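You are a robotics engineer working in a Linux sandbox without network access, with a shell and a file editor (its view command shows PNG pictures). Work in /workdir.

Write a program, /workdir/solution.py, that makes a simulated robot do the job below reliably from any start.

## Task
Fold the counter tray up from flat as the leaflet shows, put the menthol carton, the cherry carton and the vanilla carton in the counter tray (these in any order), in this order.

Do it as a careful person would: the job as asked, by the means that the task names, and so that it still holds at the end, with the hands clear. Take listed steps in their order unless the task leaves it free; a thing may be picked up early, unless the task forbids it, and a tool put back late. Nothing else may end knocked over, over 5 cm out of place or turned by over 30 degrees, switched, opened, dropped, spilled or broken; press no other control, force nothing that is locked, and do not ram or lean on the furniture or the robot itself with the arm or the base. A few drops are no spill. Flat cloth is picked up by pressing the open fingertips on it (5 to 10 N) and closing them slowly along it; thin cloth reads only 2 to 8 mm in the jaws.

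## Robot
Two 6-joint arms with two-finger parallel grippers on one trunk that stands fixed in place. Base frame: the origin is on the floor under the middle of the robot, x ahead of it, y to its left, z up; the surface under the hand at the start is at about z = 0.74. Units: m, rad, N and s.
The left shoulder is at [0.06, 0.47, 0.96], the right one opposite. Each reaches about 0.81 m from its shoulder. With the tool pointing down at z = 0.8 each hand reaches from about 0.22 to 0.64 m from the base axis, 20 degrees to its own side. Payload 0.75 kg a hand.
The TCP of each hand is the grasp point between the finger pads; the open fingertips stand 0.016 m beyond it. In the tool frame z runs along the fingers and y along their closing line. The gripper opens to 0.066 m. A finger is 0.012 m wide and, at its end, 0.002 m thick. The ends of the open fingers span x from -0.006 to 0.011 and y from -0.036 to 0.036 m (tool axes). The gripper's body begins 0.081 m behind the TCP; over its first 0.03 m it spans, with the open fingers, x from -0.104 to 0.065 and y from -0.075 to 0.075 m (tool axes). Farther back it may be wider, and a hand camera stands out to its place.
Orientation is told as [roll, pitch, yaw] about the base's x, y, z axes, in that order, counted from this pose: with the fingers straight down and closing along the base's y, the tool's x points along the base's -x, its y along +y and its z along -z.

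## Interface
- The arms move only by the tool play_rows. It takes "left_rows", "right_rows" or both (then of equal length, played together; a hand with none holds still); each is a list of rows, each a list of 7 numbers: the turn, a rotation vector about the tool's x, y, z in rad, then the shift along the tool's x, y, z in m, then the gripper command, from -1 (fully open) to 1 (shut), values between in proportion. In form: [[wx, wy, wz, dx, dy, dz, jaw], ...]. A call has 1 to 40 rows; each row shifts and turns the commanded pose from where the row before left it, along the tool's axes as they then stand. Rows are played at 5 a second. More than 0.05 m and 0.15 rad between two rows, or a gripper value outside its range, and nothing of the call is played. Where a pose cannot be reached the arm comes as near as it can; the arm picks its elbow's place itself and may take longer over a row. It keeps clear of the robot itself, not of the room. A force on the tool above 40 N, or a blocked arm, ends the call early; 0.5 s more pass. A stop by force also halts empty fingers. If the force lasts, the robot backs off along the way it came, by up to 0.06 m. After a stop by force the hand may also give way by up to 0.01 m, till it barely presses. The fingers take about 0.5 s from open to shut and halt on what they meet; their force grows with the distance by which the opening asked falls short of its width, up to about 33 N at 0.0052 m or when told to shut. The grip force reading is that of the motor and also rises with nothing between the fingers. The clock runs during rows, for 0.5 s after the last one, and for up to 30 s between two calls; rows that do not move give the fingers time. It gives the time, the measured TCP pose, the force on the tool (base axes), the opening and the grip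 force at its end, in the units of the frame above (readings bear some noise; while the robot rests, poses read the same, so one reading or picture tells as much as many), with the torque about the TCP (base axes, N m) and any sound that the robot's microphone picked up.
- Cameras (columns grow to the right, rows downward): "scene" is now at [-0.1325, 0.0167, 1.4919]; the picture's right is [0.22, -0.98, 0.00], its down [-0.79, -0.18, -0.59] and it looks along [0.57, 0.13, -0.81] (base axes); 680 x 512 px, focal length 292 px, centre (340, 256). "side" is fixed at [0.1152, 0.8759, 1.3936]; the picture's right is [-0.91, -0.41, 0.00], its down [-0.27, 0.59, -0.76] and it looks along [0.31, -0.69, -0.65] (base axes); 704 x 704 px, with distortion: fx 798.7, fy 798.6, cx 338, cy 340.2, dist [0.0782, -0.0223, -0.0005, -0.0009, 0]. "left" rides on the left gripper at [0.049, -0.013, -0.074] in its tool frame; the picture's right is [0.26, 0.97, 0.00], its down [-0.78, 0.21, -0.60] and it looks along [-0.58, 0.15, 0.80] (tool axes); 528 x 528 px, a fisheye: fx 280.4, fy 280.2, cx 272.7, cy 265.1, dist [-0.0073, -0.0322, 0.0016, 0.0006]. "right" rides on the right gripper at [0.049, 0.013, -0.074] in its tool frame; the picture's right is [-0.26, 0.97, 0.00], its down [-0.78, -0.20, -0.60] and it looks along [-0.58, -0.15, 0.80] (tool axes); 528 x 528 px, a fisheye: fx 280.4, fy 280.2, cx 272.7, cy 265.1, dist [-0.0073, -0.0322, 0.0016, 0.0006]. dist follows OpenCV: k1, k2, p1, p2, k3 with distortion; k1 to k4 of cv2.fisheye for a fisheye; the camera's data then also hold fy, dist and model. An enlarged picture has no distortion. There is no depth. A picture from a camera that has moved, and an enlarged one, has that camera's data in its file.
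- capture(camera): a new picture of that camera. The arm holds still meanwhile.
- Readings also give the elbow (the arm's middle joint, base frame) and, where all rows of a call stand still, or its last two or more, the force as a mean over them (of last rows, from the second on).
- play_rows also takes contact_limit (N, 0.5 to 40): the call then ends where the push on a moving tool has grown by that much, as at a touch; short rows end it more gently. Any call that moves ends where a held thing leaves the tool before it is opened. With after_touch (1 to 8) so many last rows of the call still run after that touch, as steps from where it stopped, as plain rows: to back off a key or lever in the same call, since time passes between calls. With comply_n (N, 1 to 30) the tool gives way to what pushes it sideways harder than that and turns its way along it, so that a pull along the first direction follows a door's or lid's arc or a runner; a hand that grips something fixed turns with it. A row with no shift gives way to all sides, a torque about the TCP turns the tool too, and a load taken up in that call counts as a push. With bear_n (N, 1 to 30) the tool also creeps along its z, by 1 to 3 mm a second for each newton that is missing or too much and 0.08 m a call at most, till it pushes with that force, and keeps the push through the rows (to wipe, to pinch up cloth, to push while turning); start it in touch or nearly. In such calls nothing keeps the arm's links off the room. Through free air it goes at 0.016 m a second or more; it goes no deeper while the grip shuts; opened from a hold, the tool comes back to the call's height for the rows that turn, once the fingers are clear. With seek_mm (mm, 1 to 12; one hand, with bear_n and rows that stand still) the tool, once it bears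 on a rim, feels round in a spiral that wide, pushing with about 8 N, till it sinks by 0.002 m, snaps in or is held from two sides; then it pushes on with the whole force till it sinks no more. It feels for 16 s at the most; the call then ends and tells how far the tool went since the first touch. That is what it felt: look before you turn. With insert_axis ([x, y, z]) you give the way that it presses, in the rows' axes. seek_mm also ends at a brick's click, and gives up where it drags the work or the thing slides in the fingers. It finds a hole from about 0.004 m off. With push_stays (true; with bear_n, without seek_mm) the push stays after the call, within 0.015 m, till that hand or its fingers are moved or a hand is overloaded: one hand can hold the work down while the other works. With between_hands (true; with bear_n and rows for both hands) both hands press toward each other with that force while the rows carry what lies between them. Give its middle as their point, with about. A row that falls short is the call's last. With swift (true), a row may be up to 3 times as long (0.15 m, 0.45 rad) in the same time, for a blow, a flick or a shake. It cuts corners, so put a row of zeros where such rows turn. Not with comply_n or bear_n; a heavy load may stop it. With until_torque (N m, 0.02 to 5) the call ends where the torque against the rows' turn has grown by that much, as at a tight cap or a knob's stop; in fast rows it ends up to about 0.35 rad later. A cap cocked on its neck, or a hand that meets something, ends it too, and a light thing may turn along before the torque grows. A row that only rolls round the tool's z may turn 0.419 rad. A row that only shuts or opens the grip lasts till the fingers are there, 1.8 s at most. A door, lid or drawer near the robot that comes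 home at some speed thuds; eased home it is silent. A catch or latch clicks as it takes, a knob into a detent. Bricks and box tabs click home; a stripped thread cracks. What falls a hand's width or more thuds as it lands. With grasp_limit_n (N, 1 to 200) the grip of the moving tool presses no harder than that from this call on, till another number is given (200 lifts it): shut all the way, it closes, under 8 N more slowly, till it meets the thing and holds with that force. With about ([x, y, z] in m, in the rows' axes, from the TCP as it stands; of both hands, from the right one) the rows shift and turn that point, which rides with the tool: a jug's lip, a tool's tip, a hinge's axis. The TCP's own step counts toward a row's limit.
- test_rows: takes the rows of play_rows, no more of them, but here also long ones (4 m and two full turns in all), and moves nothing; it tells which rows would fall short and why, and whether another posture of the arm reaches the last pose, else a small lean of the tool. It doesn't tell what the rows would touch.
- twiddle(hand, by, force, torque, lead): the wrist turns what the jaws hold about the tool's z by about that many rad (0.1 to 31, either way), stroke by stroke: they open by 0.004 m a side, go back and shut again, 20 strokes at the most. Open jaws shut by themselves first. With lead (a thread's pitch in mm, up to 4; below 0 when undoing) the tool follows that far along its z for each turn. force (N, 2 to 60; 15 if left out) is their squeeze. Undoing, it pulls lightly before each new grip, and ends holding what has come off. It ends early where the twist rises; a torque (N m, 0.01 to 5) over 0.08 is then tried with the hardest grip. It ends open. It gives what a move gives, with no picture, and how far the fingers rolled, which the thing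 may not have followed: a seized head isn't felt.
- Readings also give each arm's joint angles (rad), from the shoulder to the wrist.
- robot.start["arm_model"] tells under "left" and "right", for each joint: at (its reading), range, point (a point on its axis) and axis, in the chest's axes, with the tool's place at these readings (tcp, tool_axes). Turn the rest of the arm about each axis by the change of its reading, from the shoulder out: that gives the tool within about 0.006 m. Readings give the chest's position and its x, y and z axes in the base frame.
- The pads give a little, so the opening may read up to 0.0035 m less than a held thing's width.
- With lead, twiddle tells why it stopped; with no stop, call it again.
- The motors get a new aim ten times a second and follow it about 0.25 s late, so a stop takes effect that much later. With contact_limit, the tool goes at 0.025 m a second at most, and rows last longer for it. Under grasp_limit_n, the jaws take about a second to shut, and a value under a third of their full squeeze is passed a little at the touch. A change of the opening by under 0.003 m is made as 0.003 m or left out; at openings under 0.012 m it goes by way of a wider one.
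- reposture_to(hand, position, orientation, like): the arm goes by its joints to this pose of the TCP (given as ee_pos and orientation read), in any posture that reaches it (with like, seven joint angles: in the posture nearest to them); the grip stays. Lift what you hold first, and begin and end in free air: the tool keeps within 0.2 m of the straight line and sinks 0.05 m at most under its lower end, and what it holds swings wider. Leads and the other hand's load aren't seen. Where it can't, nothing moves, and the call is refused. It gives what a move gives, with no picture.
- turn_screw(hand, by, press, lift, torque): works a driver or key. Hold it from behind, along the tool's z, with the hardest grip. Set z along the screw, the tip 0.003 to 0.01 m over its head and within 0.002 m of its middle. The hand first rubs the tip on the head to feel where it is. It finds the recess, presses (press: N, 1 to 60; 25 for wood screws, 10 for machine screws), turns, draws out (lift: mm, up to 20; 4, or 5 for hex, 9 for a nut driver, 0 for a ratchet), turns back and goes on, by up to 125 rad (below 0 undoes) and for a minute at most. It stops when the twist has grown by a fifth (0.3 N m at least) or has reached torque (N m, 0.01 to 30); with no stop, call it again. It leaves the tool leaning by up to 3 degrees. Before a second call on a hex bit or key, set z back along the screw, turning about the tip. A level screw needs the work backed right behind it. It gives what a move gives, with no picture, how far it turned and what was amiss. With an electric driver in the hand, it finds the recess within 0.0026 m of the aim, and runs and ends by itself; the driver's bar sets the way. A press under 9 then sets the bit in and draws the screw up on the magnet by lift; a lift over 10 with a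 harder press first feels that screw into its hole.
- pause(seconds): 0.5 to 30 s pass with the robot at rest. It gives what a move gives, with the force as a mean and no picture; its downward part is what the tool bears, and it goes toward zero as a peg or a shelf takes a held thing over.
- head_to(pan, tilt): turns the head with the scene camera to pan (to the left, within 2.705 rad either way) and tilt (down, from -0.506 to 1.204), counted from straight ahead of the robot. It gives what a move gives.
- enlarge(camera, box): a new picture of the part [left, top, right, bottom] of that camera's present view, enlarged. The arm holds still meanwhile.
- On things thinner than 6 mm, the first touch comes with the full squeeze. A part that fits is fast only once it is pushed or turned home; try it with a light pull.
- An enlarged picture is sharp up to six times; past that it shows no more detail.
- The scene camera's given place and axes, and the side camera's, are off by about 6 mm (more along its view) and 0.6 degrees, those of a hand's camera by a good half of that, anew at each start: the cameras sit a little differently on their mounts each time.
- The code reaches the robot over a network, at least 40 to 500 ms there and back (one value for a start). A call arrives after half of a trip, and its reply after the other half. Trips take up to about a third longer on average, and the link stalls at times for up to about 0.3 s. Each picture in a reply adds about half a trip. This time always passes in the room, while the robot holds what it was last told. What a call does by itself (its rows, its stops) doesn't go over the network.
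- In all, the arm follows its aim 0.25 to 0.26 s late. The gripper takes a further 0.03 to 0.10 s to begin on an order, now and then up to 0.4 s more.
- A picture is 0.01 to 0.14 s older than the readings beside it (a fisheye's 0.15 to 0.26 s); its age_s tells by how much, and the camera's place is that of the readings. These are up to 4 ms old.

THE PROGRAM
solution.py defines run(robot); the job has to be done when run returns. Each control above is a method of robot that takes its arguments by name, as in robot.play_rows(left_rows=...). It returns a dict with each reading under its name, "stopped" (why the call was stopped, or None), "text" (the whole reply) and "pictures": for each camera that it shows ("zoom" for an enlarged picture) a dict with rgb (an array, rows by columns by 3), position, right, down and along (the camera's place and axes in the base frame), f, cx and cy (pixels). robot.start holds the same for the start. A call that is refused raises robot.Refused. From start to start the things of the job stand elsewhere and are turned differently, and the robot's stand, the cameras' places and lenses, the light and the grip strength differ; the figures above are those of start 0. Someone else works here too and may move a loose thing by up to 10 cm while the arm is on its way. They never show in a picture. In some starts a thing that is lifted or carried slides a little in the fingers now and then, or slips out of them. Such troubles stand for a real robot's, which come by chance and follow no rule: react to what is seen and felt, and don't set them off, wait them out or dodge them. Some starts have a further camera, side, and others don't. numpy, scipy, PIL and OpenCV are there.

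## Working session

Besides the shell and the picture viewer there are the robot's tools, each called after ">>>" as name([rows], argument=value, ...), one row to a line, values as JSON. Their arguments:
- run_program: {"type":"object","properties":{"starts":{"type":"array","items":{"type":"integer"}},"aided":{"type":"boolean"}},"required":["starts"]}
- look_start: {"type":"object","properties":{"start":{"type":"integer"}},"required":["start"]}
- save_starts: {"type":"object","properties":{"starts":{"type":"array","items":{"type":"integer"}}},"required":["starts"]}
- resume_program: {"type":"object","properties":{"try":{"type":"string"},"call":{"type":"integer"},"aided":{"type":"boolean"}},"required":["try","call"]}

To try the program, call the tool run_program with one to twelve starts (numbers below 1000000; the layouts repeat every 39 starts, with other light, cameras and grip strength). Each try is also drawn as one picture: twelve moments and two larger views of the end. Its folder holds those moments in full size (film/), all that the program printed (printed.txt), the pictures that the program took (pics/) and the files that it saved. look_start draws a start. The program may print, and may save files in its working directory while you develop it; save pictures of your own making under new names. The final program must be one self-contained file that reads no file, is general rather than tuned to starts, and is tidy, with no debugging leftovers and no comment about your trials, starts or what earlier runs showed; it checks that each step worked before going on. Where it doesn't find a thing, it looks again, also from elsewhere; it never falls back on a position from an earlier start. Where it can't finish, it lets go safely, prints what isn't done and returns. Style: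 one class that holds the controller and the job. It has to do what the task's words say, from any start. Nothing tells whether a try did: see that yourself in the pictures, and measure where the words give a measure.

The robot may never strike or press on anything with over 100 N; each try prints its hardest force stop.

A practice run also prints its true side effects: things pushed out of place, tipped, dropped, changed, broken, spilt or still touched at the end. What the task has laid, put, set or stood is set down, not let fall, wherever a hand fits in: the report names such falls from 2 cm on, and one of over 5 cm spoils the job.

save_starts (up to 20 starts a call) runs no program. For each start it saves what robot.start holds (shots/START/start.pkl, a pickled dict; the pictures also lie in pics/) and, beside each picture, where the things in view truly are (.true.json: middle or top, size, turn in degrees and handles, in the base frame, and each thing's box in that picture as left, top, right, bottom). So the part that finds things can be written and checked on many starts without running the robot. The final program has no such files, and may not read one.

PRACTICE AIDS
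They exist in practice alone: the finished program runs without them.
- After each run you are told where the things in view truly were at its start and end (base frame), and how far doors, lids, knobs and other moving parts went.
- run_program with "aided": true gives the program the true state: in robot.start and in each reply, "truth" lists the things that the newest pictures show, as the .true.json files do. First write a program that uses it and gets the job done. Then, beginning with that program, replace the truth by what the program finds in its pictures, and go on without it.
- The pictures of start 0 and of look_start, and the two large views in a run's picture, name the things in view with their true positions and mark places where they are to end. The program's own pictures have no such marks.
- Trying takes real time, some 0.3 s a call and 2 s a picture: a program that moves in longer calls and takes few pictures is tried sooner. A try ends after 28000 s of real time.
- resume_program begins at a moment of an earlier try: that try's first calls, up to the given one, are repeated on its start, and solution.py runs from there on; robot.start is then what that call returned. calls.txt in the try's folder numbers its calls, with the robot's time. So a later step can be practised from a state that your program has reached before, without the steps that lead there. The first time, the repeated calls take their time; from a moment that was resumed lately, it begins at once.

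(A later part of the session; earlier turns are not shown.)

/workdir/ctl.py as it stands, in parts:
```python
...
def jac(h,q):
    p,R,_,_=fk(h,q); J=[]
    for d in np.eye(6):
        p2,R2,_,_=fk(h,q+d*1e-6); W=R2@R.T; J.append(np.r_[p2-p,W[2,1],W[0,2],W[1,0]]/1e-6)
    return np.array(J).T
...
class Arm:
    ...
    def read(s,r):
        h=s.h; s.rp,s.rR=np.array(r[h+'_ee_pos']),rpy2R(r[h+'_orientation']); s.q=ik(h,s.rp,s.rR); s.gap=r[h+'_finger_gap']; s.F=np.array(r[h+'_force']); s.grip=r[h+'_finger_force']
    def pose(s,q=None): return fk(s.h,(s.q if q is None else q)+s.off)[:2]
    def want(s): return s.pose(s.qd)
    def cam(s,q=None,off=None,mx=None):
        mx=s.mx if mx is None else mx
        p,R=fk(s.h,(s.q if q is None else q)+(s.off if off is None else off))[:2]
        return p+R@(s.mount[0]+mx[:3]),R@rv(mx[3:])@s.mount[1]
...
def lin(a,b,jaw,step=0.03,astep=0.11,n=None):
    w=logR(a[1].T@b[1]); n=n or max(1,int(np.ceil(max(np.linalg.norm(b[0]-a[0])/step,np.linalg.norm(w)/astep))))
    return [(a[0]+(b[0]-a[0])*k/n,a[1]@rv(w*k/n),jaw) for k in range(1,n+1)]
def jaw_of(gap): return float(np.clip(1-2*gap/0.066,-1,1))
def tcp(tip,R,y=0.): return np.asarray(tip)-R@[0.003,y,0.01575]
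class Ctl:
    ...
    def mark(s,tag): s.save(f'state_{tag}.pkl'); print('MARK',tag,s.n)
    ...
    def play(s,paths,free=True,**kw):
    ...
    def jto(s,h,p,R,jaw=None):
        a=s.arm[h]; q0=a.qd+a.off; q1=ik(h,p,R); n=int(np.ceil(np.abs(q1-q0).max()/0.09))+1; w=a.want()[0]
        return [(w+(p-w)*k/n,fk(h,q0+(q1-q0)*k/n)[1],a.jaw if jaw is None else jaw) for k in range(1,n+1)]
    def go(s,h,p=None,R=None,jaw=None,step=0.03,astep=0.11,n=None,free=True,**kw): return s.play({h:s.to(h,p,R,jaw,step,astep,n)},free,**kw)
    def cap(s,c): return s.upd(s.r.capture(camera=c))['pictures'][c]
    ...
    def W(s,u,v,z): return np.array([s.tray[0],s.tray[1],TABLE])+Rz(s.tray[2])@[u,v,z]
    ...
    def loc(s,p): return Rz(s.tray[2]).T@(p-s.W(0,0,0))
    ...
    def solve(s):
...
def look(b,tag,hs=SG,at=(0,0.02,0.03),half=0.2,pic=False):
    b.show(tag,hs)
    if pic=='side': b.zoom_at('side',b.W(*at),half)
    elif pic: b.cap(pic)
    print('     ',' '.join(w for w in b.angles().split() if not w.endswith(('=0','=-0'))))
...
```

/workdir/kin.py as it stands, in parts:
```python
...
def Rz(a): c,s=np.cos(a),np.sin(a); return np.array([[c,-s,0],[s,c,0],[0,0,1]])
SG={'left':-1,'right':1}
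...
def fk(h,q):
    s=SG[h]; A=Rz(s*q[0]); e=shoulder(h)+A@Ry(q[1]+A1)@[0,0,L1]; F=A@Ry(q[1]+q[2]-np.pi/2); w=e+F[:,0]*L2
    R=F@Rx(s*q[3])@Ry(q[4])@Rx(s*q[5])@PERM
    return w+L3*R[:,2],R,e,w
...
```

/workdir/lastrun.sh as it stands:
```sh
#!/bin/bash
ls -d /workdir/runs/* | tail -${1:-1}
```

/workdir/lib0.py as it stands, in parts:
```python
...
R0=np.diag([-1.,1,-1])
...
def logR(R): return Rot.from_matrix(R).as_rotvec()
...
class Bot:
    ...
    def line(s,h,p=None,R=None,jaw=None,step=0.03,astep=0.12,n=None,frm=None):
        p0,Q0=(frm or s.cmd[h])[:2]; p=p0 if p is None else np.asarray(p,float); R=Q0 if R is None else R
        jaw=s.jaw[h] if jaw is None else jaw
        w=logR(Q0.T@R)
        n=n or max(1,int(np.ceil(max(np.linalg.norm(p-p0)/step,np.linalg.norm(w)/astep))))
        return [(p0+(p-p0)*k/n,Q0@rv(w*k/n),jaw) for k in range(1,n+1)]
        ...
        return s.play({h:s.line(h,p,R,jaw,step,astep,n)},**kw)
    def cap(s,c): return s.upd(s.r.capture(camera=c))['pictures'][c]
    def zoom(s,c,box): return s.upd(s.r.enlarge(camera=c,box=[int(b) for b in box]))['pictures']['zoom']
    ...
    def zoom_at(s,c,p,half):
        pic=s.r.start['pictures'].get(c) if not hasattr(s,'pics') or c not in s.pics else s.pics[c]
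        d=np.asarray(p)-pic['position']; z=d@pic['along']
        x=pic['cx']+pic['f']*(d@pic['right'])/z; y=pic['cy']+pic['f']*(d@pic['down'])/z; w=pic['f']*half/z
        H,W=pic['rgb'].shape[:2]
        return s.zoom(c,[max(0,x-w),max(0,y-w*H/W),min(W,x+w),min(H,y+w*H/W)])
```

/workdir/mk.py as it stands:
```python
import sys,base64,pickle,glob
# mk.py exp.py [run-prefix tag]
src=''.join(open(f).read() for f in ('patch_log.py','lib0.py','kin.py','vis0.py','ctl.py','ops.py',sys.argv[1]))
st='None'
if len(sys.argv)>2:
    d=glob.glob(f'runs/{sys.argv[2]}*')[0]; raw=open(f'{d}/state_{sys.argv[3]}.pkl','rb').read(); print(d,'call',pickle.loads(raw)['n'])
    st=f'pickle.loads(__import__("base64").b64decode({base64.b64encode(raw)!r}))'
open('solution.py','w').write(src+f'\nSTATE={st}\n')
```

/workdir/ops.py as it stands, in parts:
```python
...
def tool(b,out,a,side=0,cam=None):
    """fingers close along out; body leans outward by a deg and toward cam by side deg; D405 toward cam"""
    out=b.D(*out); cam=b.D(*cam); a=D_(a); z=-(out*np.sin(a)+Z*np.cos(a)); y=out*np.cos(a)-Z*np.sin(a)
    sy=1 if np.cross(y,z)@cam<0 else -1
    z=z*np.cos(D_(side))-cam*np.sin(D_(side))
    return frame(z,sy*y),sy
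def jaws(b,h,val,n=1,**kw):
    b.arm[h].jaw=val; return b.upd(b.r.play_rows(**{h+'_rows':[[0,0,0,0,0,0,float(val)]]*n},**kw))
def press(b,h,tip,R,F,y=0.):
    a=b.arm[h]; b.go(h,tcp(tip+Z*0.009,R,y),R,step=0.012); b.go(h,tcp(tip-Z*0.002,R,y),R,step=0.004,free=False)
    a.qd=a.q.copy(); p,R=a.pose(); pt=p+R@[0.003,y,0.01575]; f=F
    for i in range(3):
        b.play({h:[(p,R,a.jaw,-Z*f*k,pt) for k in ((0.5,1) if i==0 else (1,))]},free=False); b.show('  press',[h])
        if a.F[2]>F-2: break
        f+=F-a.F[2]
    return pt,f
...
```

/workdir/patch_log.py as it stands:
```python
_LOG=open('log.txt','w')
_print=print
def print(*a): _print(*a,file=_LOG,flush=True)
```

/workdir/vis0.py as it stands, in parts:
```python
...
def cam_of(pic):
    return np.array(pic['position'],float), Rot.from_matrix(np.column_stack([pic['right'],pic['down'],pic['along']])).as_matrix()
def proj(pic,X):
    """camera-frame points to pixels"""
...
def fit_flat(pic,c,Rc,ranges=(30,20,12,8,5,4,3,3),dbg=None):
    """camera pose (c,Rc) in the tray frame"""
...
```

View /workdir/v/a.png

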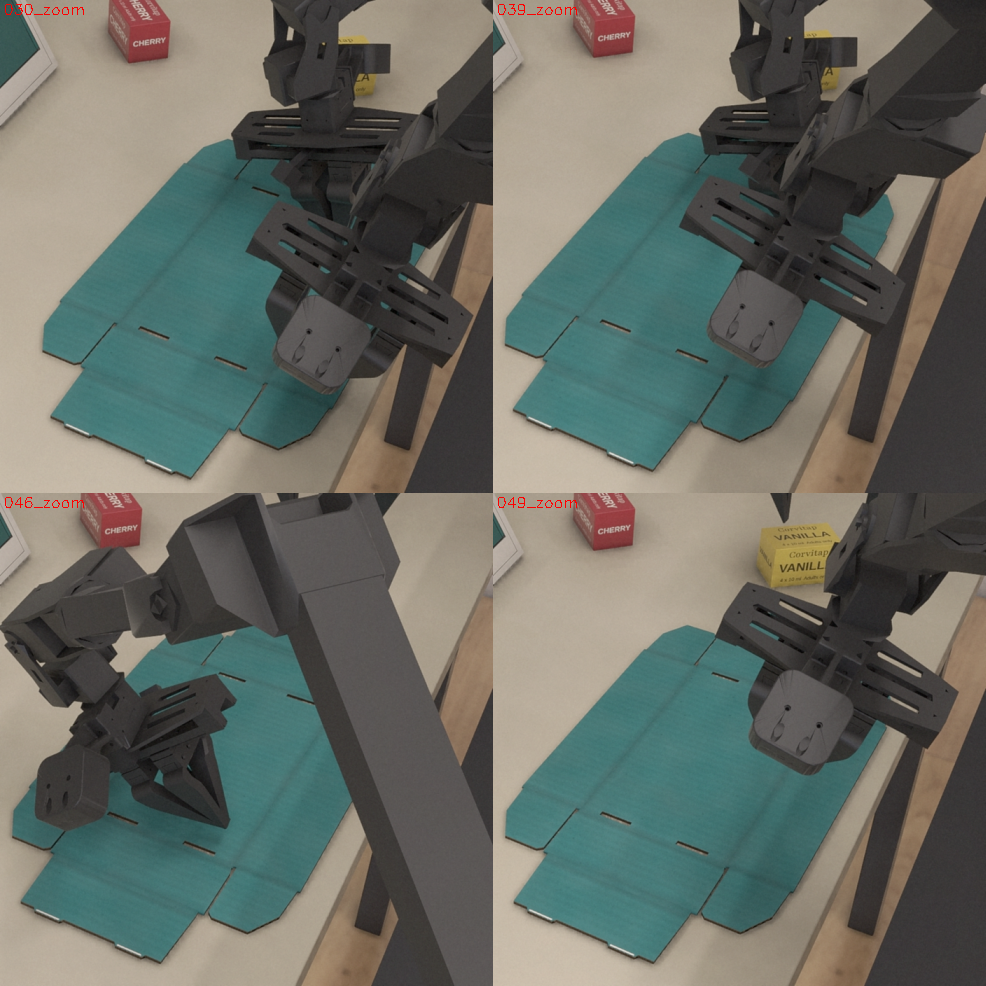

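```bash
cd /workdir; cat runs/034_start33/log.txt | cut -c1-260; cat e25.py; cat e13.py; ls v; ls runs; cat shots/33/pics/000_scene.true.json 2>/dev/null | head -c 5000; ls shots/33 shots/33/pics
```

```text
LIMIT left [ 1.1339  0.4544  2.0138 -0.4564  0.4387  3.0631]
  press t=28.3 | r tip=[-63.2  86.7   6.8] e=[ 0.1 -0.1 -0.3] a=0.4 F=[ 4.4  7.3 19.6] g=65.6 0.0
  press t=29.2 | r tip=[-63.3  86.8   6.8] e=[-0.  -0.2 -0.3] a=0.4 F=[ 2.4  3.7 23.7] g=65.9 0.0
closed t=35.2 | l tip=[ 86.1 107.3  21.6] e=[-2.4  1.1 -1.9] a=0.5 F=[-1.2  1.1  2. ] g=40.0 0.0 | r tip=[-68.   78.7   5.9] e=[ 7.9 -4.9 -1.3] a=0.8 F=[ 6.8 -0.6 18.2] g=14.0 3.1
      [0.368, 0.01, 0.742] yaw 87.0 tilt 0
tilted t=37.1 | l tip=[ 86.1 107.4  21.4] e=[-2.5  1.1 -2.1] a=0.5 F=[-0.2  1.2  2.2] g=40.0 0.1 | r tip=[-69.2  76.8   5.4] e=[ 1.4 -1.3 -2.4] a=0.6 F=[-3.7 -6.1 16.6] g=0.0 4.4
      [0.362, 0.009, 0.741] yaw 88.0 tilt 0 row=1
MARK tilt1 23
LIMIT left [ 1.1868  0.4568  2.0427 -0.5048  0.4222  3.1591]
LIMIT left [ 1.1766  0.4693  2.0289 -0.512   0.4128  3.1626]
LIMIT left [ 1.162   0.4744  2.0181 -0.4941  0.4225  3.1312]
LIMIT left [ 1.1499  0.4789  2.0087 -0.4852  0.4235  3.1108]
   >> left hand out of reach, approached as far as the arm can: row 1 (row 1: the arm would meet the robot's body; short by 0.021 m and 0.105 rad)
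under t=38.2 | l tip=[88.9 85.7 21.3] e=[5.3 3.2 7.8] a=0.5 F=[-0.6  1.4  1.9] g=40.0 0.1 | r tip=[-65.9  51.8   5.3] e=[ 1.5 -1.4 -2.4] a=0.4 F=[-4.3 -6.  16.5] g=0.0 4.8
      [0.362, 0.009, 0.741] yaw 88.0 tilt 0 row=1
let go t=39.6 | l tip=[88.9 85.7 21.1] e=[5.3 3.2 7.6] a=0.5 F=[-0.4  1.   2.7] g=40.0 0.0 | r tip=[-64.9  57.    7.9] e=[-3.4 -0.1  0.1] a=0.5 F=[-7.7 -6.5 24.5] g=15.4 0.1
      [0.364, 0.01, 0.741] yaw 88.0 tilt 0 low=1 row=1
LIMIT left [ 1.1437  0.4321  2.0035 -0.4689  0.4357  3.0871]
LIMIT left [ 1.1418  0.4245  2.0017 -0.4601  0.4436  3.0757]
LIMIT left [ 1.1394  0.4173  1.9994 -0.4513  0.4516  3.0638]
lift 20 t=40.9 | l tip=[89.5 82.5 33.4] e=[3.9 3.9 8.8] a=2.0 F=[-1.5  0.5 -5.9] g=40.0 0.0 | r tip=[-64.8  56.9   8. ] e=[-3.3 -0.   0.2] a=0.5 F=[-7.5 -5.7 21.5] g=15.7 0.2
      [0.364, 0.01, 0.741] yaw 88.0 tilt 0 low=1 row=1
lift 35 t=42.2 | l tip=[90.1 76.8 43.3] e=[4.  4.5 7.8] a=2.6 F=[-0.4 -0.3 -6.8] g=40.0 0.0 | r tip=[-64.7  56.9   8. ] e=[-3.4  0.1  0.2] a=0.5 F=[-4.3 -5.5 23.5] g=15.7 0.1
      [0.364, 0.01, 0.741] yaw 88.0 tilt 0 low=1 row=1
lift 50 t=43.4 | l tip=[90.3 67.8 53.2] e=[4.6 4.8 8.7] a=2.6 F=[-0.8  0.6 -5.8] g=40.0 0.1 | r tip=[-64.7  56.9   8. ] e=[-3.4  0.1  0.2] a=0.5 F=[-5.5 -5.3 22.4] g=15.7 0.1
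      [0.364, 0.011, 0.741] yaw 88.0 tilt 0 low=1 row=1
MARK lift1 28
fork t=46.1 | l tip=[89.9 62.4 32.3] e=[ 4.5  4.9 10. ] a=2.9 F=[-0.4 -0.8 -3.7] g=0.0 17.0 | r tip=[-64.6  56.8   8. ] e=[-3.3  0.2  0.2] a=0.5 F=[-4.7 -4.6 21.7] g=15.7 0.0
      [0.365, 0.011, 0.741] yaw 88.0 tilt 0 low=1 row=1
holder off t=48.8 | l tip=[89.6 62.2 32.8] e=[ 4.7  4.6 10.5] a=2.9 F=[ 0.4 -1.6 -4.4] g=0.0 17.6 | r tip=[-195.     1.1  124.1] e=[-0.4  1.9 -0.2] a=0.4 F=[ 7.4  6.6 -1.7] g=65.6 0.1
      [0.365, 0.01, 0.741] yaw 88.0 tilt 0 low=1
MARK fork1 31
over 0 t=50.1 | l tip=[93.  59.8 27.6] e=[1.8 8.  4.6] a=2.6 F=[-4.9  6.1  2.1] g=0.0 17.4
      [0.365, 0.01, 0.741] yaw 88.0 tilt 0 low=1
over -15 t=51.3 | l tip=[93.  53.9 27.1] e=[2.5 8.1 4.8] a=2.5 F=[-5.2  5.1  1.8] g=0.0 16.9
      [0.365, 0.01, 0.741] yaw 88.0 tilt 0 low=1
over -30 t=52.6 | l tip=[93.3 48.1 24.7] e=[3.4 8.5 4.4] a=2.5 F=[-6.   5.6  2.3] g=0.0 17.3
      [0.365, 0.01, 0.741] yaw 88.0 tilt 0 low=1
over -42 t=53.9 | l tip=[93.1 43.9 22.3] e=[4.2 8.4 4.4] a=2.6 F=[-7.5  6.6  3.3] g=0.0 17.7
      [0.365, 0.01, 0.741] yaw 88.0 tilt 0 low=1
done t=58.2 | l tip=[ 89.6  82.  108. ] e=[5.2 4.4 8.4] a=2.8 F=[ 0.   0.3 -5.9] g=25.1 0.1
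      [0.365, 0.01, 0.741] yaw 88.0 tilt 0 low=1
MARK wall1 38
def job(b):
    wall(b,1,'right','left')
def look(b,tag,hs=SG,at=(0,0,0.02),half=0.2):
    b.show(tag,hs); b.zoom_at('side',b.W(*at),half); print('     ',b.angles())
def ori(inward,th,flip,side=0):
    th=np.radians(th); R=frame(inward*np.sin(th)-Z*np.cos(th),inward*np.cos(th)+Z*np.sin(th))
    return (R@Rz(np.pi) if flip else R)@Ry(np.radians(side))
def best(h,p,inward,th):
    qs=[ik(h,p,ori(inward,th,f)) for f in (0,1)]; return int(abs(qs[1][5])<abs(qs[0][5]))
def pinch(b,h,u,sv):
    a=b.arm[h]; inward=b.D(0,-sv,0); g=0.066; tip=b.W(u,sv*0.053,0.003); fl=best(h,tip+Z*.05,inward,0); sy=-1 if fl else 1
    R=ori(inward,2.3,fl); b.play({h:b.jto(h,tcp(tip+Z*0.07,R,sy*g/2),R,-1)})
    F=34; pt=b.press(h,tip,R,F,sy*g/2)
    p,R=a.want(); b.play({h:[(p,R,1,-Z*F,pt)]*2},free=False,grasp_limit_n=14); look(b,'closed',[h])
    g=a.gap; p,R=a.pose(); a.qd=a.q.copy(); piv=p+R@[0.003,sy*g/2,0.01575]; t0=2.3
    for t in (-8,-14,-20,-26,-32,-38):
        b.play({h:[(tcp(piv,ori(inward,x,fl),sy*g/2),ori(inward,x,fl),1,-Z*F,piv) for x in np.linspace(t0,t,5)[1:]]},free=False); t0=t; look(b,f'arc {t}',[h])
        if a.gap<0.045: break
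    p,R=a.want(); b.play({h:[(p+Z*0.002,R,-1)]*2+[(p+Z*0.03,R,-1),(p+Z*0.06,R,-1)]},free=False); look(b,'up',[h])
def job(b):
    b.play({'left':b.jto('left',np.array([0.5,0.45,0.95]),R0)})
    pinch(b,'right',-0.07,1); b.mark('p1')
a.png
b.png
c.png
003_start3
004_start3
005_start3
006_start3
007_start3
008_start3
009_start3
010_start21
010_start33
011_start33
012_start33
013_start21
013_start33
014_start21
014_start33
015_start33
016_start33
017_start33
018_start33
019_start33
020_start33
021_start33
022_start33
023_start33
024_start33
025_start33
026_start33
027_start33
028_start33
029_start33
030_start33
031_start33
032_start33
033_start33
034_start33
{"time_s": 0.0, "things": [{"name": "counter tray", "centre": [0.383, 0.014, 0.741], "size": [0.231, 0.123, 0.003], "yaw": 88.0, "tilt": 0, "foot_top_z": [0.74, 0.743], "box": [281, 283, 359, 320]}, {"name": "menthol carton", "centre": [0.546, 0.413, 0.762], "size": [0.07, 0.044, 0.044], "yaw": -117.0, "tilt": 0, "foot_top_z": [0.74, 0.784], "box": [183, 254, 213, 278]}, {"name": "counter tray inside", "top": [0.379, 0.014, 0.743], "size": [0.187, 0.096], "yaw": 88.0}, {"name": "cherry carton", "centre": [0.604, -0.29, 0.762], "size": [0.07, 0.044, 0.044], "yaw": 134.0, "tilt": 0, "foot_top_z": [0.74, 0.784], "box": [389, 228, 411, 252]}, {"name": "vanilla carton", "centre": [0.396, -0.309, 0.762], "size": [0.07, 0.044, 0.044], "yaw": -142.0, "tilt": 0, "foot_top_z": [0.74, 0.784], "box": [407, 271, 436, 300]}, {"name": "counter tray right wall top", "centre": [0.388, 0.186, 0.741], "moves": "turns", "axis": [1.0, -0.03, 0.0], "pivot": [0.388, 0.183, 0.741], "now": 0.0, "shut_open": [90.0, 0.0], "box": [260, 288, 267, 321]}, {"name": "counter tray right outer wall", "centre": [0.387, 0.156, 0.741], "moves": "turns", "axis":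 [1.0, -0.03, 0.0], "pivot": [0.386, 0.13, 0.741], "now": 0.0, "shut_open": [90.0, 0.0], "box": [262, 286, 284, 322]}, {"name": "counter tray right inner wall", "centre": [0.389, 0.216, 0.741], "handles": [[0.389, 0.234, 0.741]], "moves": "turns", "axis": [1.0, -0.03, 0.0], "pivot": [0.388, 0.189, 0.741], "now": 0.0, "shut_open": [90.0, 0.0], "box": [243, 288, 265, 321]}, {"name": "counter tray right back ear", "centre": [0.3, 0.156, 0.741], "handles": [[0.305, 0.178, 0.741]], "moves": "turns", "axis": [1.0, -0.03, 0.0], "pivot": [0.298, 0.129, 0.741], "now": 0.0, "shut_open": [90.0, 0.0], "box": [261, 321, 282, 336]}, {"name": "counter tray right front ear", "centre": [0.474, 0.151, 0.741], "handles": [[0.47, 0.174, 0.741]], "moves": "turns", "axis": [1.0, -0.03, 0.0], "pivot": [0.475, 0.124, 0.741], "now": 0.0, "shut_open": [90.0, 0.0], "box": [267, 274, 285, 287]}, {"name": "counter tray back wall", "centre": [0.295, 0.016, 0.741], "moves": "turns", "axis": [0.03, 1.0, 0.0], "pivot": [0.322, 0.015, 0.741], "now": 0.0, "shut_open": [90.0, 0.0], "box": [280, 316, 360, 337]}, {"name": "counter tray front wall", "centre": [0.472, 0.012, 0.741], "moves": "turns", "axis": [-0.03, -1.0, 0.0], "pivot": [0.445, 0.012, 0.741], "now": 0.0, "shut_open": [90.0, 0.0], "box": [285, 270, 354, 286]}, {"name": "counter tray left inner wall", "centre": [0.378, -0.188, 0.741], "handles": [[0.378, -0.206, 0.741]], "moves": "turns", "axis": [-1.0, 0.03, 0.0], "pivot": [0.379, -0.162, 0.741], "now": 0.0, "shut_open": [90.0, 0.0], "box": [373, 282, 395, 314]}, {"name": "counter tray left wall top", "centre": [0.379, -0.158, 0.741], "moves": "turns", "axis": [-1.0, 0.03, 0.0], "pivot": [0.379, -0.155, 0.741], "now": 0.0, "shut_open": [90.0, 0.0], "box": [371, 282, 378, 314]}, {"name": "counter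 tray left outer wall", "centre": [0.38, -0.129, 0.741], "moves": "turns", "axis": [-1.0, 0.03, 0.0], "pivot": [0.38, -0.102, 0.741], "now": 0.0, "shut_open": [90.0, 0.0], "box": [354, 281, 377, 316]}, {"name": "counter tray left back ear", "centre": [0.293, -0.123, 0.741], "handles": [[0.296, -0.146, 0.741]], "moves": "turns", "axis": [-1.0, 0.03, 0.0], "pivot": [0.292, -0.096, 0.741], "now": 0.0, "shut_open": [90.0, 0.0], "box": [358, 315, 378, 331]}]}shots/33:
pics
start.pkl

shots/33/pics:
000_left.json
000_left.png
000_left.true.json
000_right.json
000_right.png
000_right.true.json
000_scene.json
000_scene.png
000_scene.true.json
000_side.json
000_side.png
000_side.true.json
```

```bash
cd /workdir; cat ortho.py; cat summ.py | head -40; python3 - <<'E'
import json,glob
for s in (0,33):
    names=set()
    for f in glob.glob(f'shots/{s}/pics/*.true.json'):
        for t in json.load(open(f))['things']:
            if 'tray' not in t['name'] and 'carton' not in t['name']: print(s,f[-18:],t)
E
```

```text
import pickle,cv2,numpy as np
poses=pickle.load(open('poses.pkl','rb'))
out=pickle.load(open('runs/010_start33/out.pkl','rb')); x,y,a=poses[33]
U=np.array([np.cos(a),np.sin(a),0]);V=np.array([-np.sin(a),np.cos(a),0])
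pic=out['zoom'][2]
k=5000
s=np.arange(0,0.25*k)/k; t=-np.arange(-0.13*k,0.13*k)/k
S,T=np.meshgrid(s,t); X=np.array([x,y,0.7425])+S[...,None]*U+T[...,None]*V-pic['position']
z=X@pic['along']; u=pic['cx']+pic['f']*(X@pic['right'])/z; v=pic['cy']+pic['f']*(X@pic['down'])/z
im=cv2.remap(pic['rgb'][...,::-1].copy(),u.astype('f4'),v.astype('f4'),cv2.INTER_CUBIC)
im=(255*(im/255.)**0.7).astype('u1')
cv2.imwrite('v/a.png',im)
import json,glob,pickle
for s in range(39):
    th={}
    for f in glob.glob(f'shots/{s}/pics/*.true.json'):
        for t in json.load(open(f))['things']: th[t['name']]=t
    d=pickle.load(open(f'shots/{s}/start.pkl','rb'))
    t=th.get('counter tray')
    print(s,'tray',t['centre'],t['size'],t['yaw'],'side' in d, d['chest position'], d['left_ee_pos'],d['right_ee_pos'],d['head pan, tilt'])
    print('    ',[(n.split()[0],th[n]['centre'],th[n]['size'],th[n]['yaw']) for n in th if 'counter' not in n])
```

```bash
cd /workdir; cat > lay.py <<'E'
import pickle,cv2,numpy as np
exec(open('lib0.py').read()); exec(open('vis0.py').read())
tiles=[]
for s in range(39):
    d=pickle.load(open(f'shots/{s}/start.pkl','rb')); pic=d['pictures']['scene']; c,Rc=cam_of(pic)
    k=200; X,Y=np.meshgrid(0.9-np.arange(int(0.8*k))/k,0.6-np.arange(int(1.2*k))/k,indexing='ij')
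    P=np.c_[X.ravel(),Y.ravel(),np.full(X.size,0.74)]; uv=proj(pic,(P-c)@Rc).reshape(*X.shape,2).astype('f4')
    im=cv2.remap(pic['rgb'][...,::-1].copy(),uv[...,0],uv[...,1],cv2.INTER_LINEAR)
    for x in (0.2,0.3,0.4,0.5,0.6): cv2.line(im,(0,int((0.9-x)*k)),(8 if x!=0.5 else 16,int((0.9-x)*k)),(0,0,255),1); cv2.line(im,(117,int((0.9-x)*k)),(123,int((0.9-x)*k)),(0,0,255),1)
    cv2.putText(im,str(s),(2,14),0,0.5,(0,255,255),1); tiles.append(im)
tiles.append(tiles[0]*0); tiles+= [tiles[0]*0]*2
cv2.imwrite('v/a.png',np.vstack([np.hstack(tiles[i:i+6]) for i in range(0,42,6)]))
E
python3 lay.py
```

```text
(no output)
```

View /workdir/v/a.png

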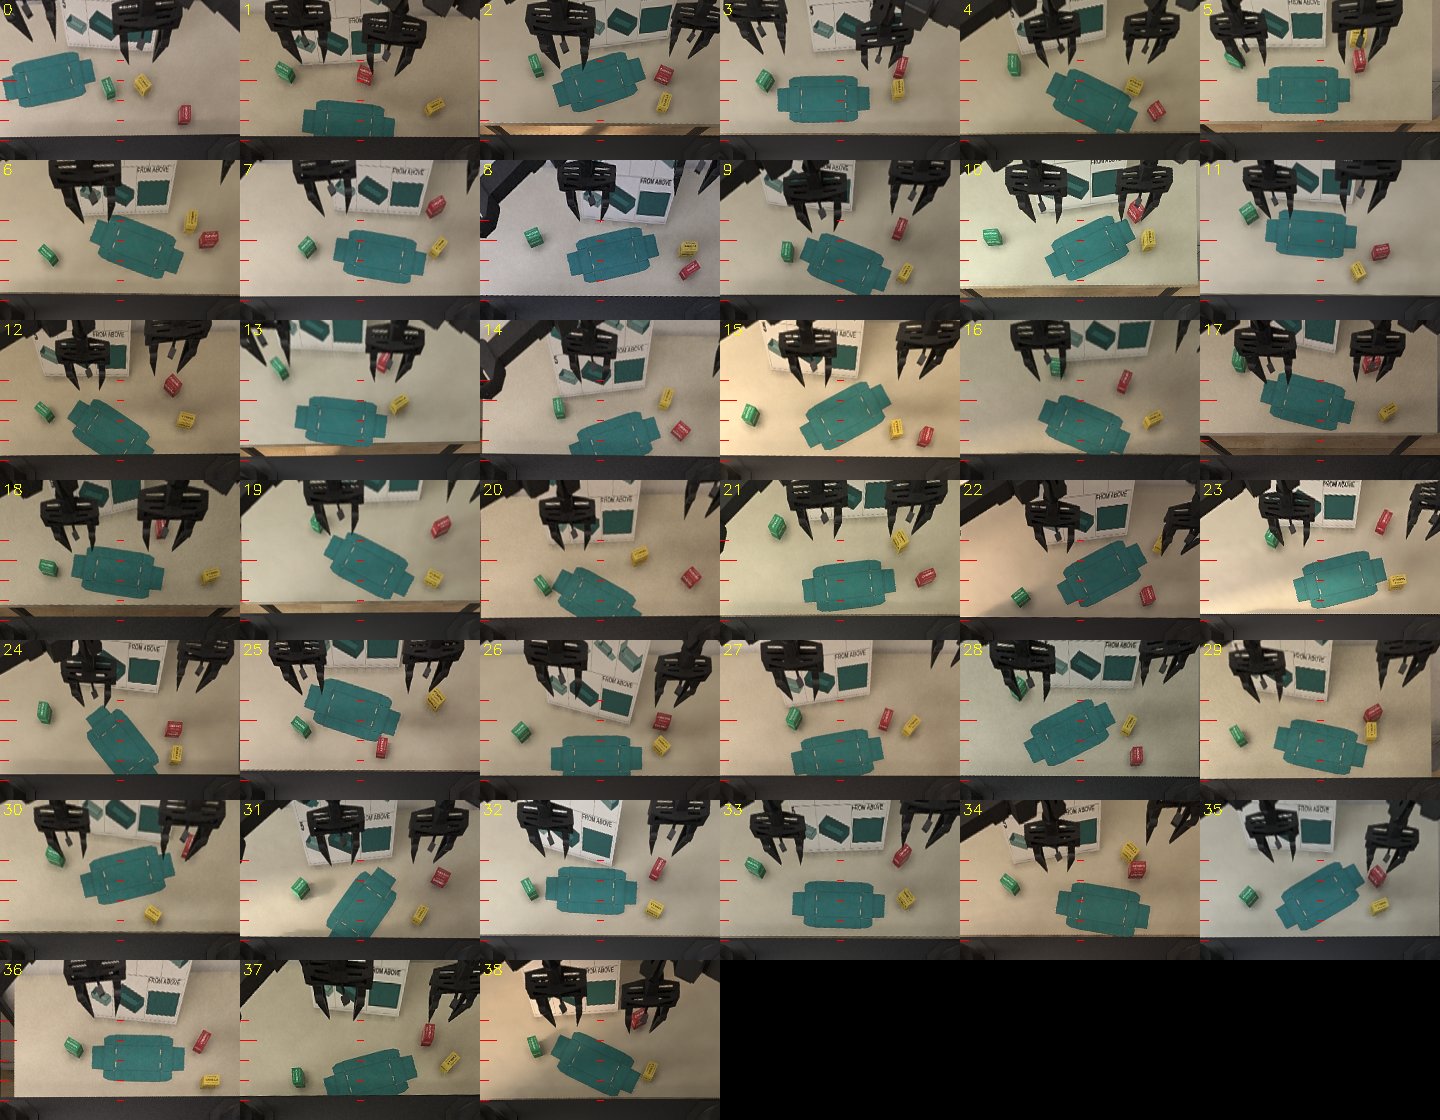

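```bash
cd /workdir
cat >> ops.py <<'E'
def local(b,h,apply=True):
    a=b.arm[h]
    if not hasattr(a,'off0'): a.off0=a.off.copy()
    pic=b.cap(h); c,Rc=a.cam(off=a.off0); T=Rz(b.tray[2]); dbg=[]
    c2,R2,n,med,sd=fit_flat(pic,b.loc(c),T.T@Rc,dbg=dbg); cv2.imwrite(f'fit{b.n}.png',dbg[0])
    p,R=fk(h,a.q+a.off0)[:2]; W=T@R2@Rc.T; w=logR(W); d=b.W(*c2)+W@(p-c)-p
    print('local',h,n,round(med,2),'d',np.round(d*1e3,1),'w',np.round(np.degrees(w),2),'sd',np.round(sd*1e3,1))
    if not apply or n<40: return
    J=jac(h,a.q+a.off0); S=np.diag([1,1,1,.1,.1,.1]); A=S@J
    a.off=a.off0+np.linalg.solve(A.T@A+1e-5*np.eye(6),A.T@S@np.array([0,0,d[2],w[0],w[1],0]))
    c,Rc=a.cam(); yaw=logR(Rc@R2.T)[2]; b.tray=np.r_[(c-Rz(yaw)@c2)[:2],yaw]
def hold(b,h,pt,Rs,y,f,jaw,**kw):
    return b.play({h:[(tcp(pt,R,y),R,jaw,-Z*f,pt) for R in Rs]},free=False,**kw)
def pinch(b,h,u,sv,vin,th0,steps,first=False):
    a=b.arm[h]; out=(0,sv,0); T=lambda th:tool(b,out,-th,0,(SG[h],0,0))[0]; sy=tool(b,out,0,0,(SG[h],0,0))[1]; yi=-sy*0.033
    tip=lambda z:b.W(u,sv*vin,0.003+z)
    if first:
        b.play({h:b.jto(h,tcp(tip(0.06),T(th0),yi),T(th0),-1)}); local(b,h,False)
    b.go(h,tcp(tip(0.014),T(th0),yi),T(th0),-1,step=0.012)
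    if first: local(b,h)
    pt,f=press(b,h,tip(0),T(th0),22,yi)
    if first: local(b,h,False)
    jaws(b,h,jaw_of(0.02),2,grasp_limit_n=steps[0][1]); look(b,'closed',[h])
    t0=th0
    for th,N in steps:
        yi=-sy*(a.gap/2+0.002); p,R=a.pose(); pt=p+R@[0.003,yi,0.01575]; a.qd=a.q.copy()
        hold(b,h,pt,[T(x) for x in np.linspace(t0,th,5)[1:]],yi,f,jaw_of(0.02),grasp_limit_n=N); t0=th; look(b,f'tilt {th}',[h])
    b.zoom_at('side',b.W(u,sv*0.06,0.03),0.15)
    yi=-sy*(a.gap/2+0.002); p,R=a.pose(); pt=p+R@[0.003,yi,0.01575]; a.qd=a.q.copy()
    hold(b,h,pt,[T(x) for x in np.linspace(t0,8,7)[1:]],yi,f*0.6,jaw_of(0.02),grasp_limit_n=8); look(b,'back',[h])
    jaws(b,h,-1,2,grasp_limit_n=200)
    b.go(h,a.want()[0]+Z*0.04,step=0.015); look(b,'up',[h])
E
cat > e26.py <<'E'
def job(b):
    b.play({'left':b.jto('left',np.array([0.45,0.45,0.95]),R0)})
    pinch(b,'right',-0.088,1,0.052,-2.0,[(7,10),(15,10),(24,13),(33,17),(42,20)],True); b.mark('p1')
E
python3 mk.py e26.py 017 cal
```

```text
runs/017_start33 call 14
```

>>> resume_program(try="017_start33", call=14, aided=true)

```text
start 33: the program ran to its end; ended at 51 s after 20 calls; force stops 0; side effects: none; picture: runs/035_start33/film.png
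truly, at the start (base frame, m): counter tray middle [0.383, 0.014, 0.741], turned 88.0 degrees; menthol carton middle [0.546, 0.413, 0.762], turned -117.0 degrees; counter tray inside top [0.379, 0.014, 0.743], turned 88.0 degrees; cherry carton middle [0.604, -0.29, 0.762], turned 134.0 degrees; vanilla carton middle [0.396, -0.309, 0.762], turned -142.0 degrees; counter tray right wall top middle [0.388, 0.186, 0.741], turned to 0.0 degrees (shut 90.0, open 0.0); counter tray right outer wall middle [0.387, 0.156, 0.741], turned to 0.0 degrees (shut 90.0, open 0.0); counter tray right inner wall middle [0.389, 0.216, 0.741], turned to 0.0 degrees (shut 90.0, open 0.0); counter tray right back ear middle [0.3, 0.156, 0.741], turned to 0.0 degrees (shut 90.0, open 0.0); counter tray right front ear middle [0.474, 0.151, 0.741], turned to 0.0 degrees (shut 90.0, open 0.0); counter tray back wall middle [0.295, 0.016, 0.741], turned to 0.0 degrees (shut 90.0, open 0.0); counter tray front wall middle [0.472, 0.012, 0.741], turned to 0.0 degrees (shut 90.0, open 0.0); counter tray left inner wall middle [0.378, -0.188, 0.741], turned to 0.0 degrees (shut 90.0, open 0.0); counter tray left wall top middle [0.379, -0.158, 0.741], turned to 0.0 degrees (shut 90.0, open 0.0); counter tray left outer wall middle [0.38, -0.129, 0.741], turned to 0.0 degrees (shut 90.0, open 0.0); counter tray left back ear middle [0.293, -0.123, 0.741], turned to 0.0 degrees (shut 90.0, open 0.0)
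truly, at the end (base frame, m): counter tray middle [0.387, 0.014, 0.741], turned 89.0 degrees; menthol carton middle [0.546, 0.413, 0.762], turned -117.0 degrees; counter tray inside top [0.383, 0.014, 0.743], turned 89.0 degrees; cherry carton middle [0.604, -0.29, 0.762], turned 134.0 degrees; vanilla carton middle [0.396, -0.309, 0.762], turned -142.0 degrees; counter tray left back ear middle [0.298, -0.125, 0.742], turned to 0.1 degrees (shut 90.0, open 0.0); counter tray back wall middle [0.299, 0.015, 0.742], turned to 0.1 degrees (shut 90.0, open 0.0); counter tray left outer wall middle [0.385, -0.129, 0.742], turned to 0.1 degrees (shut 90.0, open 0.0); counter tray left wall top middle [0.385, -0.159, 0.742], turned to -0.0 degrees (shut 90.0, open 0.0); counter tray left inner wall middle [0.384, -0.188, 0.742], turned to -0.0 degrees (shut 90.0, open 0.0); counter tray left front ear middle [0.472, -0.127, 0.742], turned to 0.1 degrees (shut 90.0, open 0.0); counter tray front wall middle [0.475, 0.013, 0.741], turned to 0.0 degrees (shut 90.0, open 0.0); counter tray right back ear middle [0.302, 0.154, 0.742], turned to 0.2 degrees (shut 90.0, open 0.0); counter tray right outer wall middle [0.388, 0.156, 0.742], turned to 0.1 degrees (shut 90.0, open 0.0); counter tray right wall top middle [0.389, 0.186, 0.742], turned to -0.0 degrees (shut 90.0, open 0.0); counter tray right front ear middle [0.475, 0.152, 0.742], turned to 0.2 degrees (shut 90.0, open 0.0)
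truly, parts that move: counter tray right wall top turns from 90 (shut) to 0 (open) degrees: 0 at the start, 0 to 0 on the way, -0 at the end; counter tray right outer wall turns from 90 (shut) to 0 (open) degrees: 0 at the start, 0 to 0.1 on the way, 0.1 at the end; counter tray right inner wall turns from 90 (shut) to 0 (open) degrees: 0 at the start, 0 to 0 on the way, 0 at the end; counter tray right back ear turns from 90 (shut) to 0 (open) degrees: 0 at the start, 0 to 0.2 on the way, 0.2 at the end; counter tray right front ear turns from 90 (shut) to 0 (open) degrees: 0 at the start, 0 to 0.2 on the way, 0.2 at the end; counter tray back wall turns from 90 (shut) to 0 (open) degrees: 0 at the start, 0 to 11.1 on the way, 0.1 at the end; counter tray front wall turns from 90 (shut) to 0 (open) degrees: 0 at the start, 0 to 0 on the way, 0 at the end; counter tray left inner wall turns from 90 (shut) to 0 (open) degrees: 0 at the start, 0 to 0 on the way, -0 at the end
```

```bash
cd /workdir; cut -c1-200 $(./lastrun.sh)/log.txt; ls $(./lastrun.sh)
```

```text
local right 236 0.05 d [-0.7 -1.6 -1.8] w [-0.1   0.09 -0.11] sd [0.2 0.2 0.2 1.2 0.6 0.4]
local right 194 0.07 d [-0.4 -2.  -1.5] w [-0.19  0.01 -0.03] sd [0.1 0.1 0.2 1.  0.6 0.4]
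  press t=29.8 | r tip=[-86.7  84.    3. ] e=[ 0.4  0.4 -0.2] a=0.3 F=[ 2.4  3.2 16. ] g=65.9 0.0
  press t=30.6 | r tip=[-86.8  83.9   3. ] e=[ 0.5  0.3 -0.2] a=0.3 F=[ 3.1  4.6 23. ] g=65.9 0.0
local right 176 0.05 d [-0.5 -0.9 -2.1] w [-0.15  0.03  0.12] sd [0.1 0.1 0.2 1.1 0.7 0.4]
closed t=36.8 | r tip=[-86.9  83.    3. ] e=[ 1.3  0.2 -0.2] a=0.5 F=[ 2.7  2.  21. ] g=63.2 8.9
      [0.383, 0.014, 0.741] yaw 88.0 tilt 0
tilt 7 t=38.7 | r tip=[-87.4  82.8   7.8] e=[-0.1 -0.5 -0.8] a=0.2 F=[-5.9 -6.3 17.9] g=62.9 9.4
      [0.383, 0.014, 0.741] yaw 89.0 tilt 0 bw=11
tilt 15 t=40.7 | r tip=[-89.6  77.8   9.2] e=[ 4.1 -2.3 -3.2] a=0.3 F=[-0.8 -4.9 13.5] g=38.9 0.6
      [0.377, 0.013, 0.741] yaw 88.0 tilt 0
tilt 24 t=42.1 | r tip=[-91.1  75.2   8.2] e=[ 1.3 -1.6 -4.2] a=0.4 F=[-4.4 -5.8 14.6] g=19.4 0.2
      [0.372, 0.011, 0.741] yaw 88.0 tilt 0
tilt 33 t=43.6 | r tip=[-91.3  73.6   8.8] e=[ 0.6 -0.2 -1. ] a=0.4 F=[-7.5 -8.5 19.4] g=18.1 0.0
      [0.372, 0.011, 0.741] yaw 88.0 tilt 0
tilt 42 t=45.1 | r tip=[-91.3  72.5  10.1] e=[-0.   0.  -0.1] a=0.2 F=[-9.5 -8.8 20. ] g=17.3 0.0
      [0.372, 0.011, 0.741] yaw 88.0 tilt 0
back t=47.2 | r tip=[-90.5  75.6   5.2] e=[-0.4  0.7  0.7] a=0.4 F=[5.3 6.3 9.1] g=19.4 0.1
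      [0.372, 0.011, 0.741] yaw 88.0 tilt 0
up t=50.5 | r tip=[-91.1  75.3  44.9] e=[-0.1  0.1  0.4] a=0.4 F=[-0.8 -1.2 -4.2] g=65.9 0.1
      [0.387, 0.014, 0.741] yaw 89.0 tilt 0
MARK p1 34
calls.txt
film
film.png
fit17.png
fit19.png
fit24.png
log.txt
pics
printed.txt
solution.py
state_p1.pkl
```

```bash
cd /workdir; python3 - <<'E'
s=open('ops.py').read()
i=s.index('def pinch(')
s=s[:i]+'''def pinch(b,h,u,sv,vin,th0,steps,first=False,P=22,low=0.055,far=False):
    a=b.arm[h]; out=(0,sv,0); T=lambda th:tool(b,out,-th,0,(SG[h],0,0))[0]; sy=tool(b,out,0,0,(SG[h],0,0))[1]; yi=-sy*0.033
    tip=lambda z:b.W(u,sv*vin,0.003+z)
    if far: b.play({h:b.jto(h,tcp(tip(0.06),T(th0),yi),T(th0),-1)})
    if first: b.go(h,tcp(tip(0.025),T(th0),yi),T(th0),-1,step=0.012); local(b,h)
    pt,f=press(b,h,tip(0),T(th0),P,yi)
    N0=steps[0][1]; jaws(b,h,1,2,grasp_limit_n=N0); look(b,'closed',[h])
    t0=th0; ok=True
    for th,N in steps:
        yi=-sy*(a.gap/2+0.002); p,R=a.pose(); pt=p+R@[0.003,yi,0.01575] if th==steps[0][0] or low<0.05 else pt
        hold(b,h,pt,[T(x) for x in np.linspace(t0,th,4)[1:]],yi,f,1,**({'grasp_limit_n':N} if N!=N0 else {})); t0=th; N0=N; look(b,f'tilt {th}',[h])
        if a.gap<low: ok=False; break
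    if ok: b.zoom_at('side',b.W(u,sv*0.06,0.03),0.15)
    p,R=a.pose(); a.qd=a.q.copy(); j=jaw_of(min(a.gap+0.004,0.066))
    b.play({h:[(p+Z*0.002,R,j),(p+Z*0.004,R,j),(p+Z*0.004,R,-1),(p+Z*0.004,R,-1)]+lin((p+Z*0.004,R),(p+Z*0.05,T(0)),-1,astep=0.08)},grasp_limit_n=200,free=False); look(b,'up',[h])
    return ok
'''
open('ops.py','w').write(s)
E
cat > e26.py <<'E'
def job(b):
    b.play({'left':b.jto('left',np.array([0.45,0.45,0.95]),R0)})
    for i,(th0,N,P) in enumerate(((-2,10,22),(-2.6,10,22),(-2,13,26))):
        print('TRIAL',th0,N,P)
        if pinch(b,'right',-0.088,1,0.052,th0,[(4,N),(8,N),(12,N),(17,N),(24,14),(33,17),(42,20)],True,P,far=i==0): break
    b.mark('p1')
E
python3 mk.py e26.py 017 cal
```

```text
runs/017_start33 call 14
```

>>> resume_program(try="017_start33", call=14, aided=true)

```text
start 33: the program ran to its end; ended at 81 s after 36 calls; force stops 0; side effects: none; picture: runs/036_start33/film.png
truly, at the start (base frame, m): counter tray middle [0.383, 0.014, 0.741], turned 88.0 degrees; menthol carton middle [0.546, 0.413, 0.762], turned -117.0 degrees; counter tray inside top [0.379, 0.014, 0.743], turned 88.0 degrees; cherry carton middle [0.604, -0.29, 0.762], turned 134.0 degrees; vanilla carton middle [0.396, -0.309, 0.762], turned -142.0 degrees; counter tray right wall top middle [0.388, 0.186, 0.741], turned to 0.0 degrees (shut 90.0, open 0.0); counter tray right outer wall middle [0.387, 0.156, 0.741], turned to 0.0 degrees (shut 90.0, open 0.0); counter tray right inner wall middle [0.389, 0.216, 0.741], turned to 0.0 degrees (shut 90.0, open 0.0); counter tray right back ear middle [0.3, 0.156, 0.741], turned to 0.0 degrees (shut 90.0, open 0.0); counter tray right front ear middle [0.474, 0.151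, 0.741], turned to 0.0 degrees (shut 90.0, open 0.0); counter tray back wall middle [0.295, 0.016, 0.741], turned to 0.0 degrees (shut 90.0, open 0.0); counter tray front wall middle [0.472, 0.012, 0.741], turned to 0.0 degrees (shut 90.0, open 0.0); counter tray left inner wall middle [0.378, -0.188, 0.741], turned to 0.0 degrees (shut 90.0, open 0.0); counter tray left wall top middle [0.379, -0.158, 0.741], turned to 0.0 degrees (shut 90.0, open 0.0); counter tray left outer wall middle [0.38, -0.129, 0.741], turned to 0.0 degrees (shut 90.0, open 0.0); counter tray left back ear middle [0.293, -0.123, 0.741], turned to 0.0 degrees (shut 90.0, open 0.0)
truly, at the end (base frame, m): counter tray middle [0.371, 0.012, 0.741], turned 88.0 degrees; menthol carton middle [0.546, 0.413, 0.762], turned -117.0 degrees; counter tray inside top [0.367, 0.012, 0.743], turned 88.0 degrees; cherry carton middle [0.604, -0.29, 0.762], turned 134.0 degrees; vanilla carton middle [0.396, -0.309, 0.762], turned -142.0 degrees; counter tray left back ear middle [0.28, -0.125, 0.743], turned to 0.1 degrees (shut 90.0, open 0.0); counter tray back wall middle [0.283, 0.015, 0.743], turned to 2.3 degrees (shut 90.0, open 0.0); counter tray left outer wall middle [0.367, -0.13, 0.742], turned to 0.0 degrees (shut 90.0, open 0.0); counter tray left wall top middle [0.366, -0.16, 0.742], turned to -0.0 degrees (shut 90.0, open 0.0); counter tray left inner wall middle [0.365, -0.19, 0.742], turned to -0.0 degrees (shut 90.0, open 0.0); counter tray left front ear middle [0.453, -0.13, 0.742], turned to 0.0 degrees (shut 90.0, open 0.0); counter tray front wall middle [0.459, 0.01, 0.742], turned to 0.0 degrees (shut 90.0, open 0.0); counter tray right back ear middle [0.288, 0.154, 0.743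], turned to 0.3 degrees (shut 90.0, open 0.0); counter tray right outer wall middle [0.375, 0.155, 0.742], turned to 0.2 degrees (shut 90.0, open 0.0); counter tray right wall top middle [0.375, 0.184, 0.742], turned to -0.0 degrees (shut 90.0, open 0.0); counter tray right front ear middle [0.461, 0.149, 0.742], turned to 0.3 degrees (shut 90.0, open 0.0)
truly, parts that move: counter tray right wall top turns from 90 (shut) to 0 (open) degrees: 0 at the start, 0 to 0 on the way, -0 at the end; counter tray right outer wall turns from 90 (shut) to 0 (open) degrees: 0 at the start, 0 to 0.3 on the way, 0.2 at the end; counter tray right inner wall turns from 90 (shut) to 0 (open) degrees: 0 at the start, 0 to 0 on the way, 0 at the end; counter tray right back ear turns from 90 (shut) to 0 (open) degrees: 0 at the start, 0 to 0.4 on the way, 0.3 at the end; counter tray right front ear turns from 90 (shut) to 0 (open) degrees: 0 at the start, 0 to 0.3 on the way, 0.3 at the end; counter tray back wall turns from 90 (shut) to 0 (open) degrees: 0 at the start, 0 to 16.7 on the way, 2.3 at the end; counter tray front wall turns from 90 (shut) to 0 (open) degrees: 0 at the start, 0 to 0 on the way, 0 at the end; counter tray left inner wall turns from 90 (shut) to 0 (open) degrees: 0 at the start, 0 to 0 on the way, -0 at the end
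```

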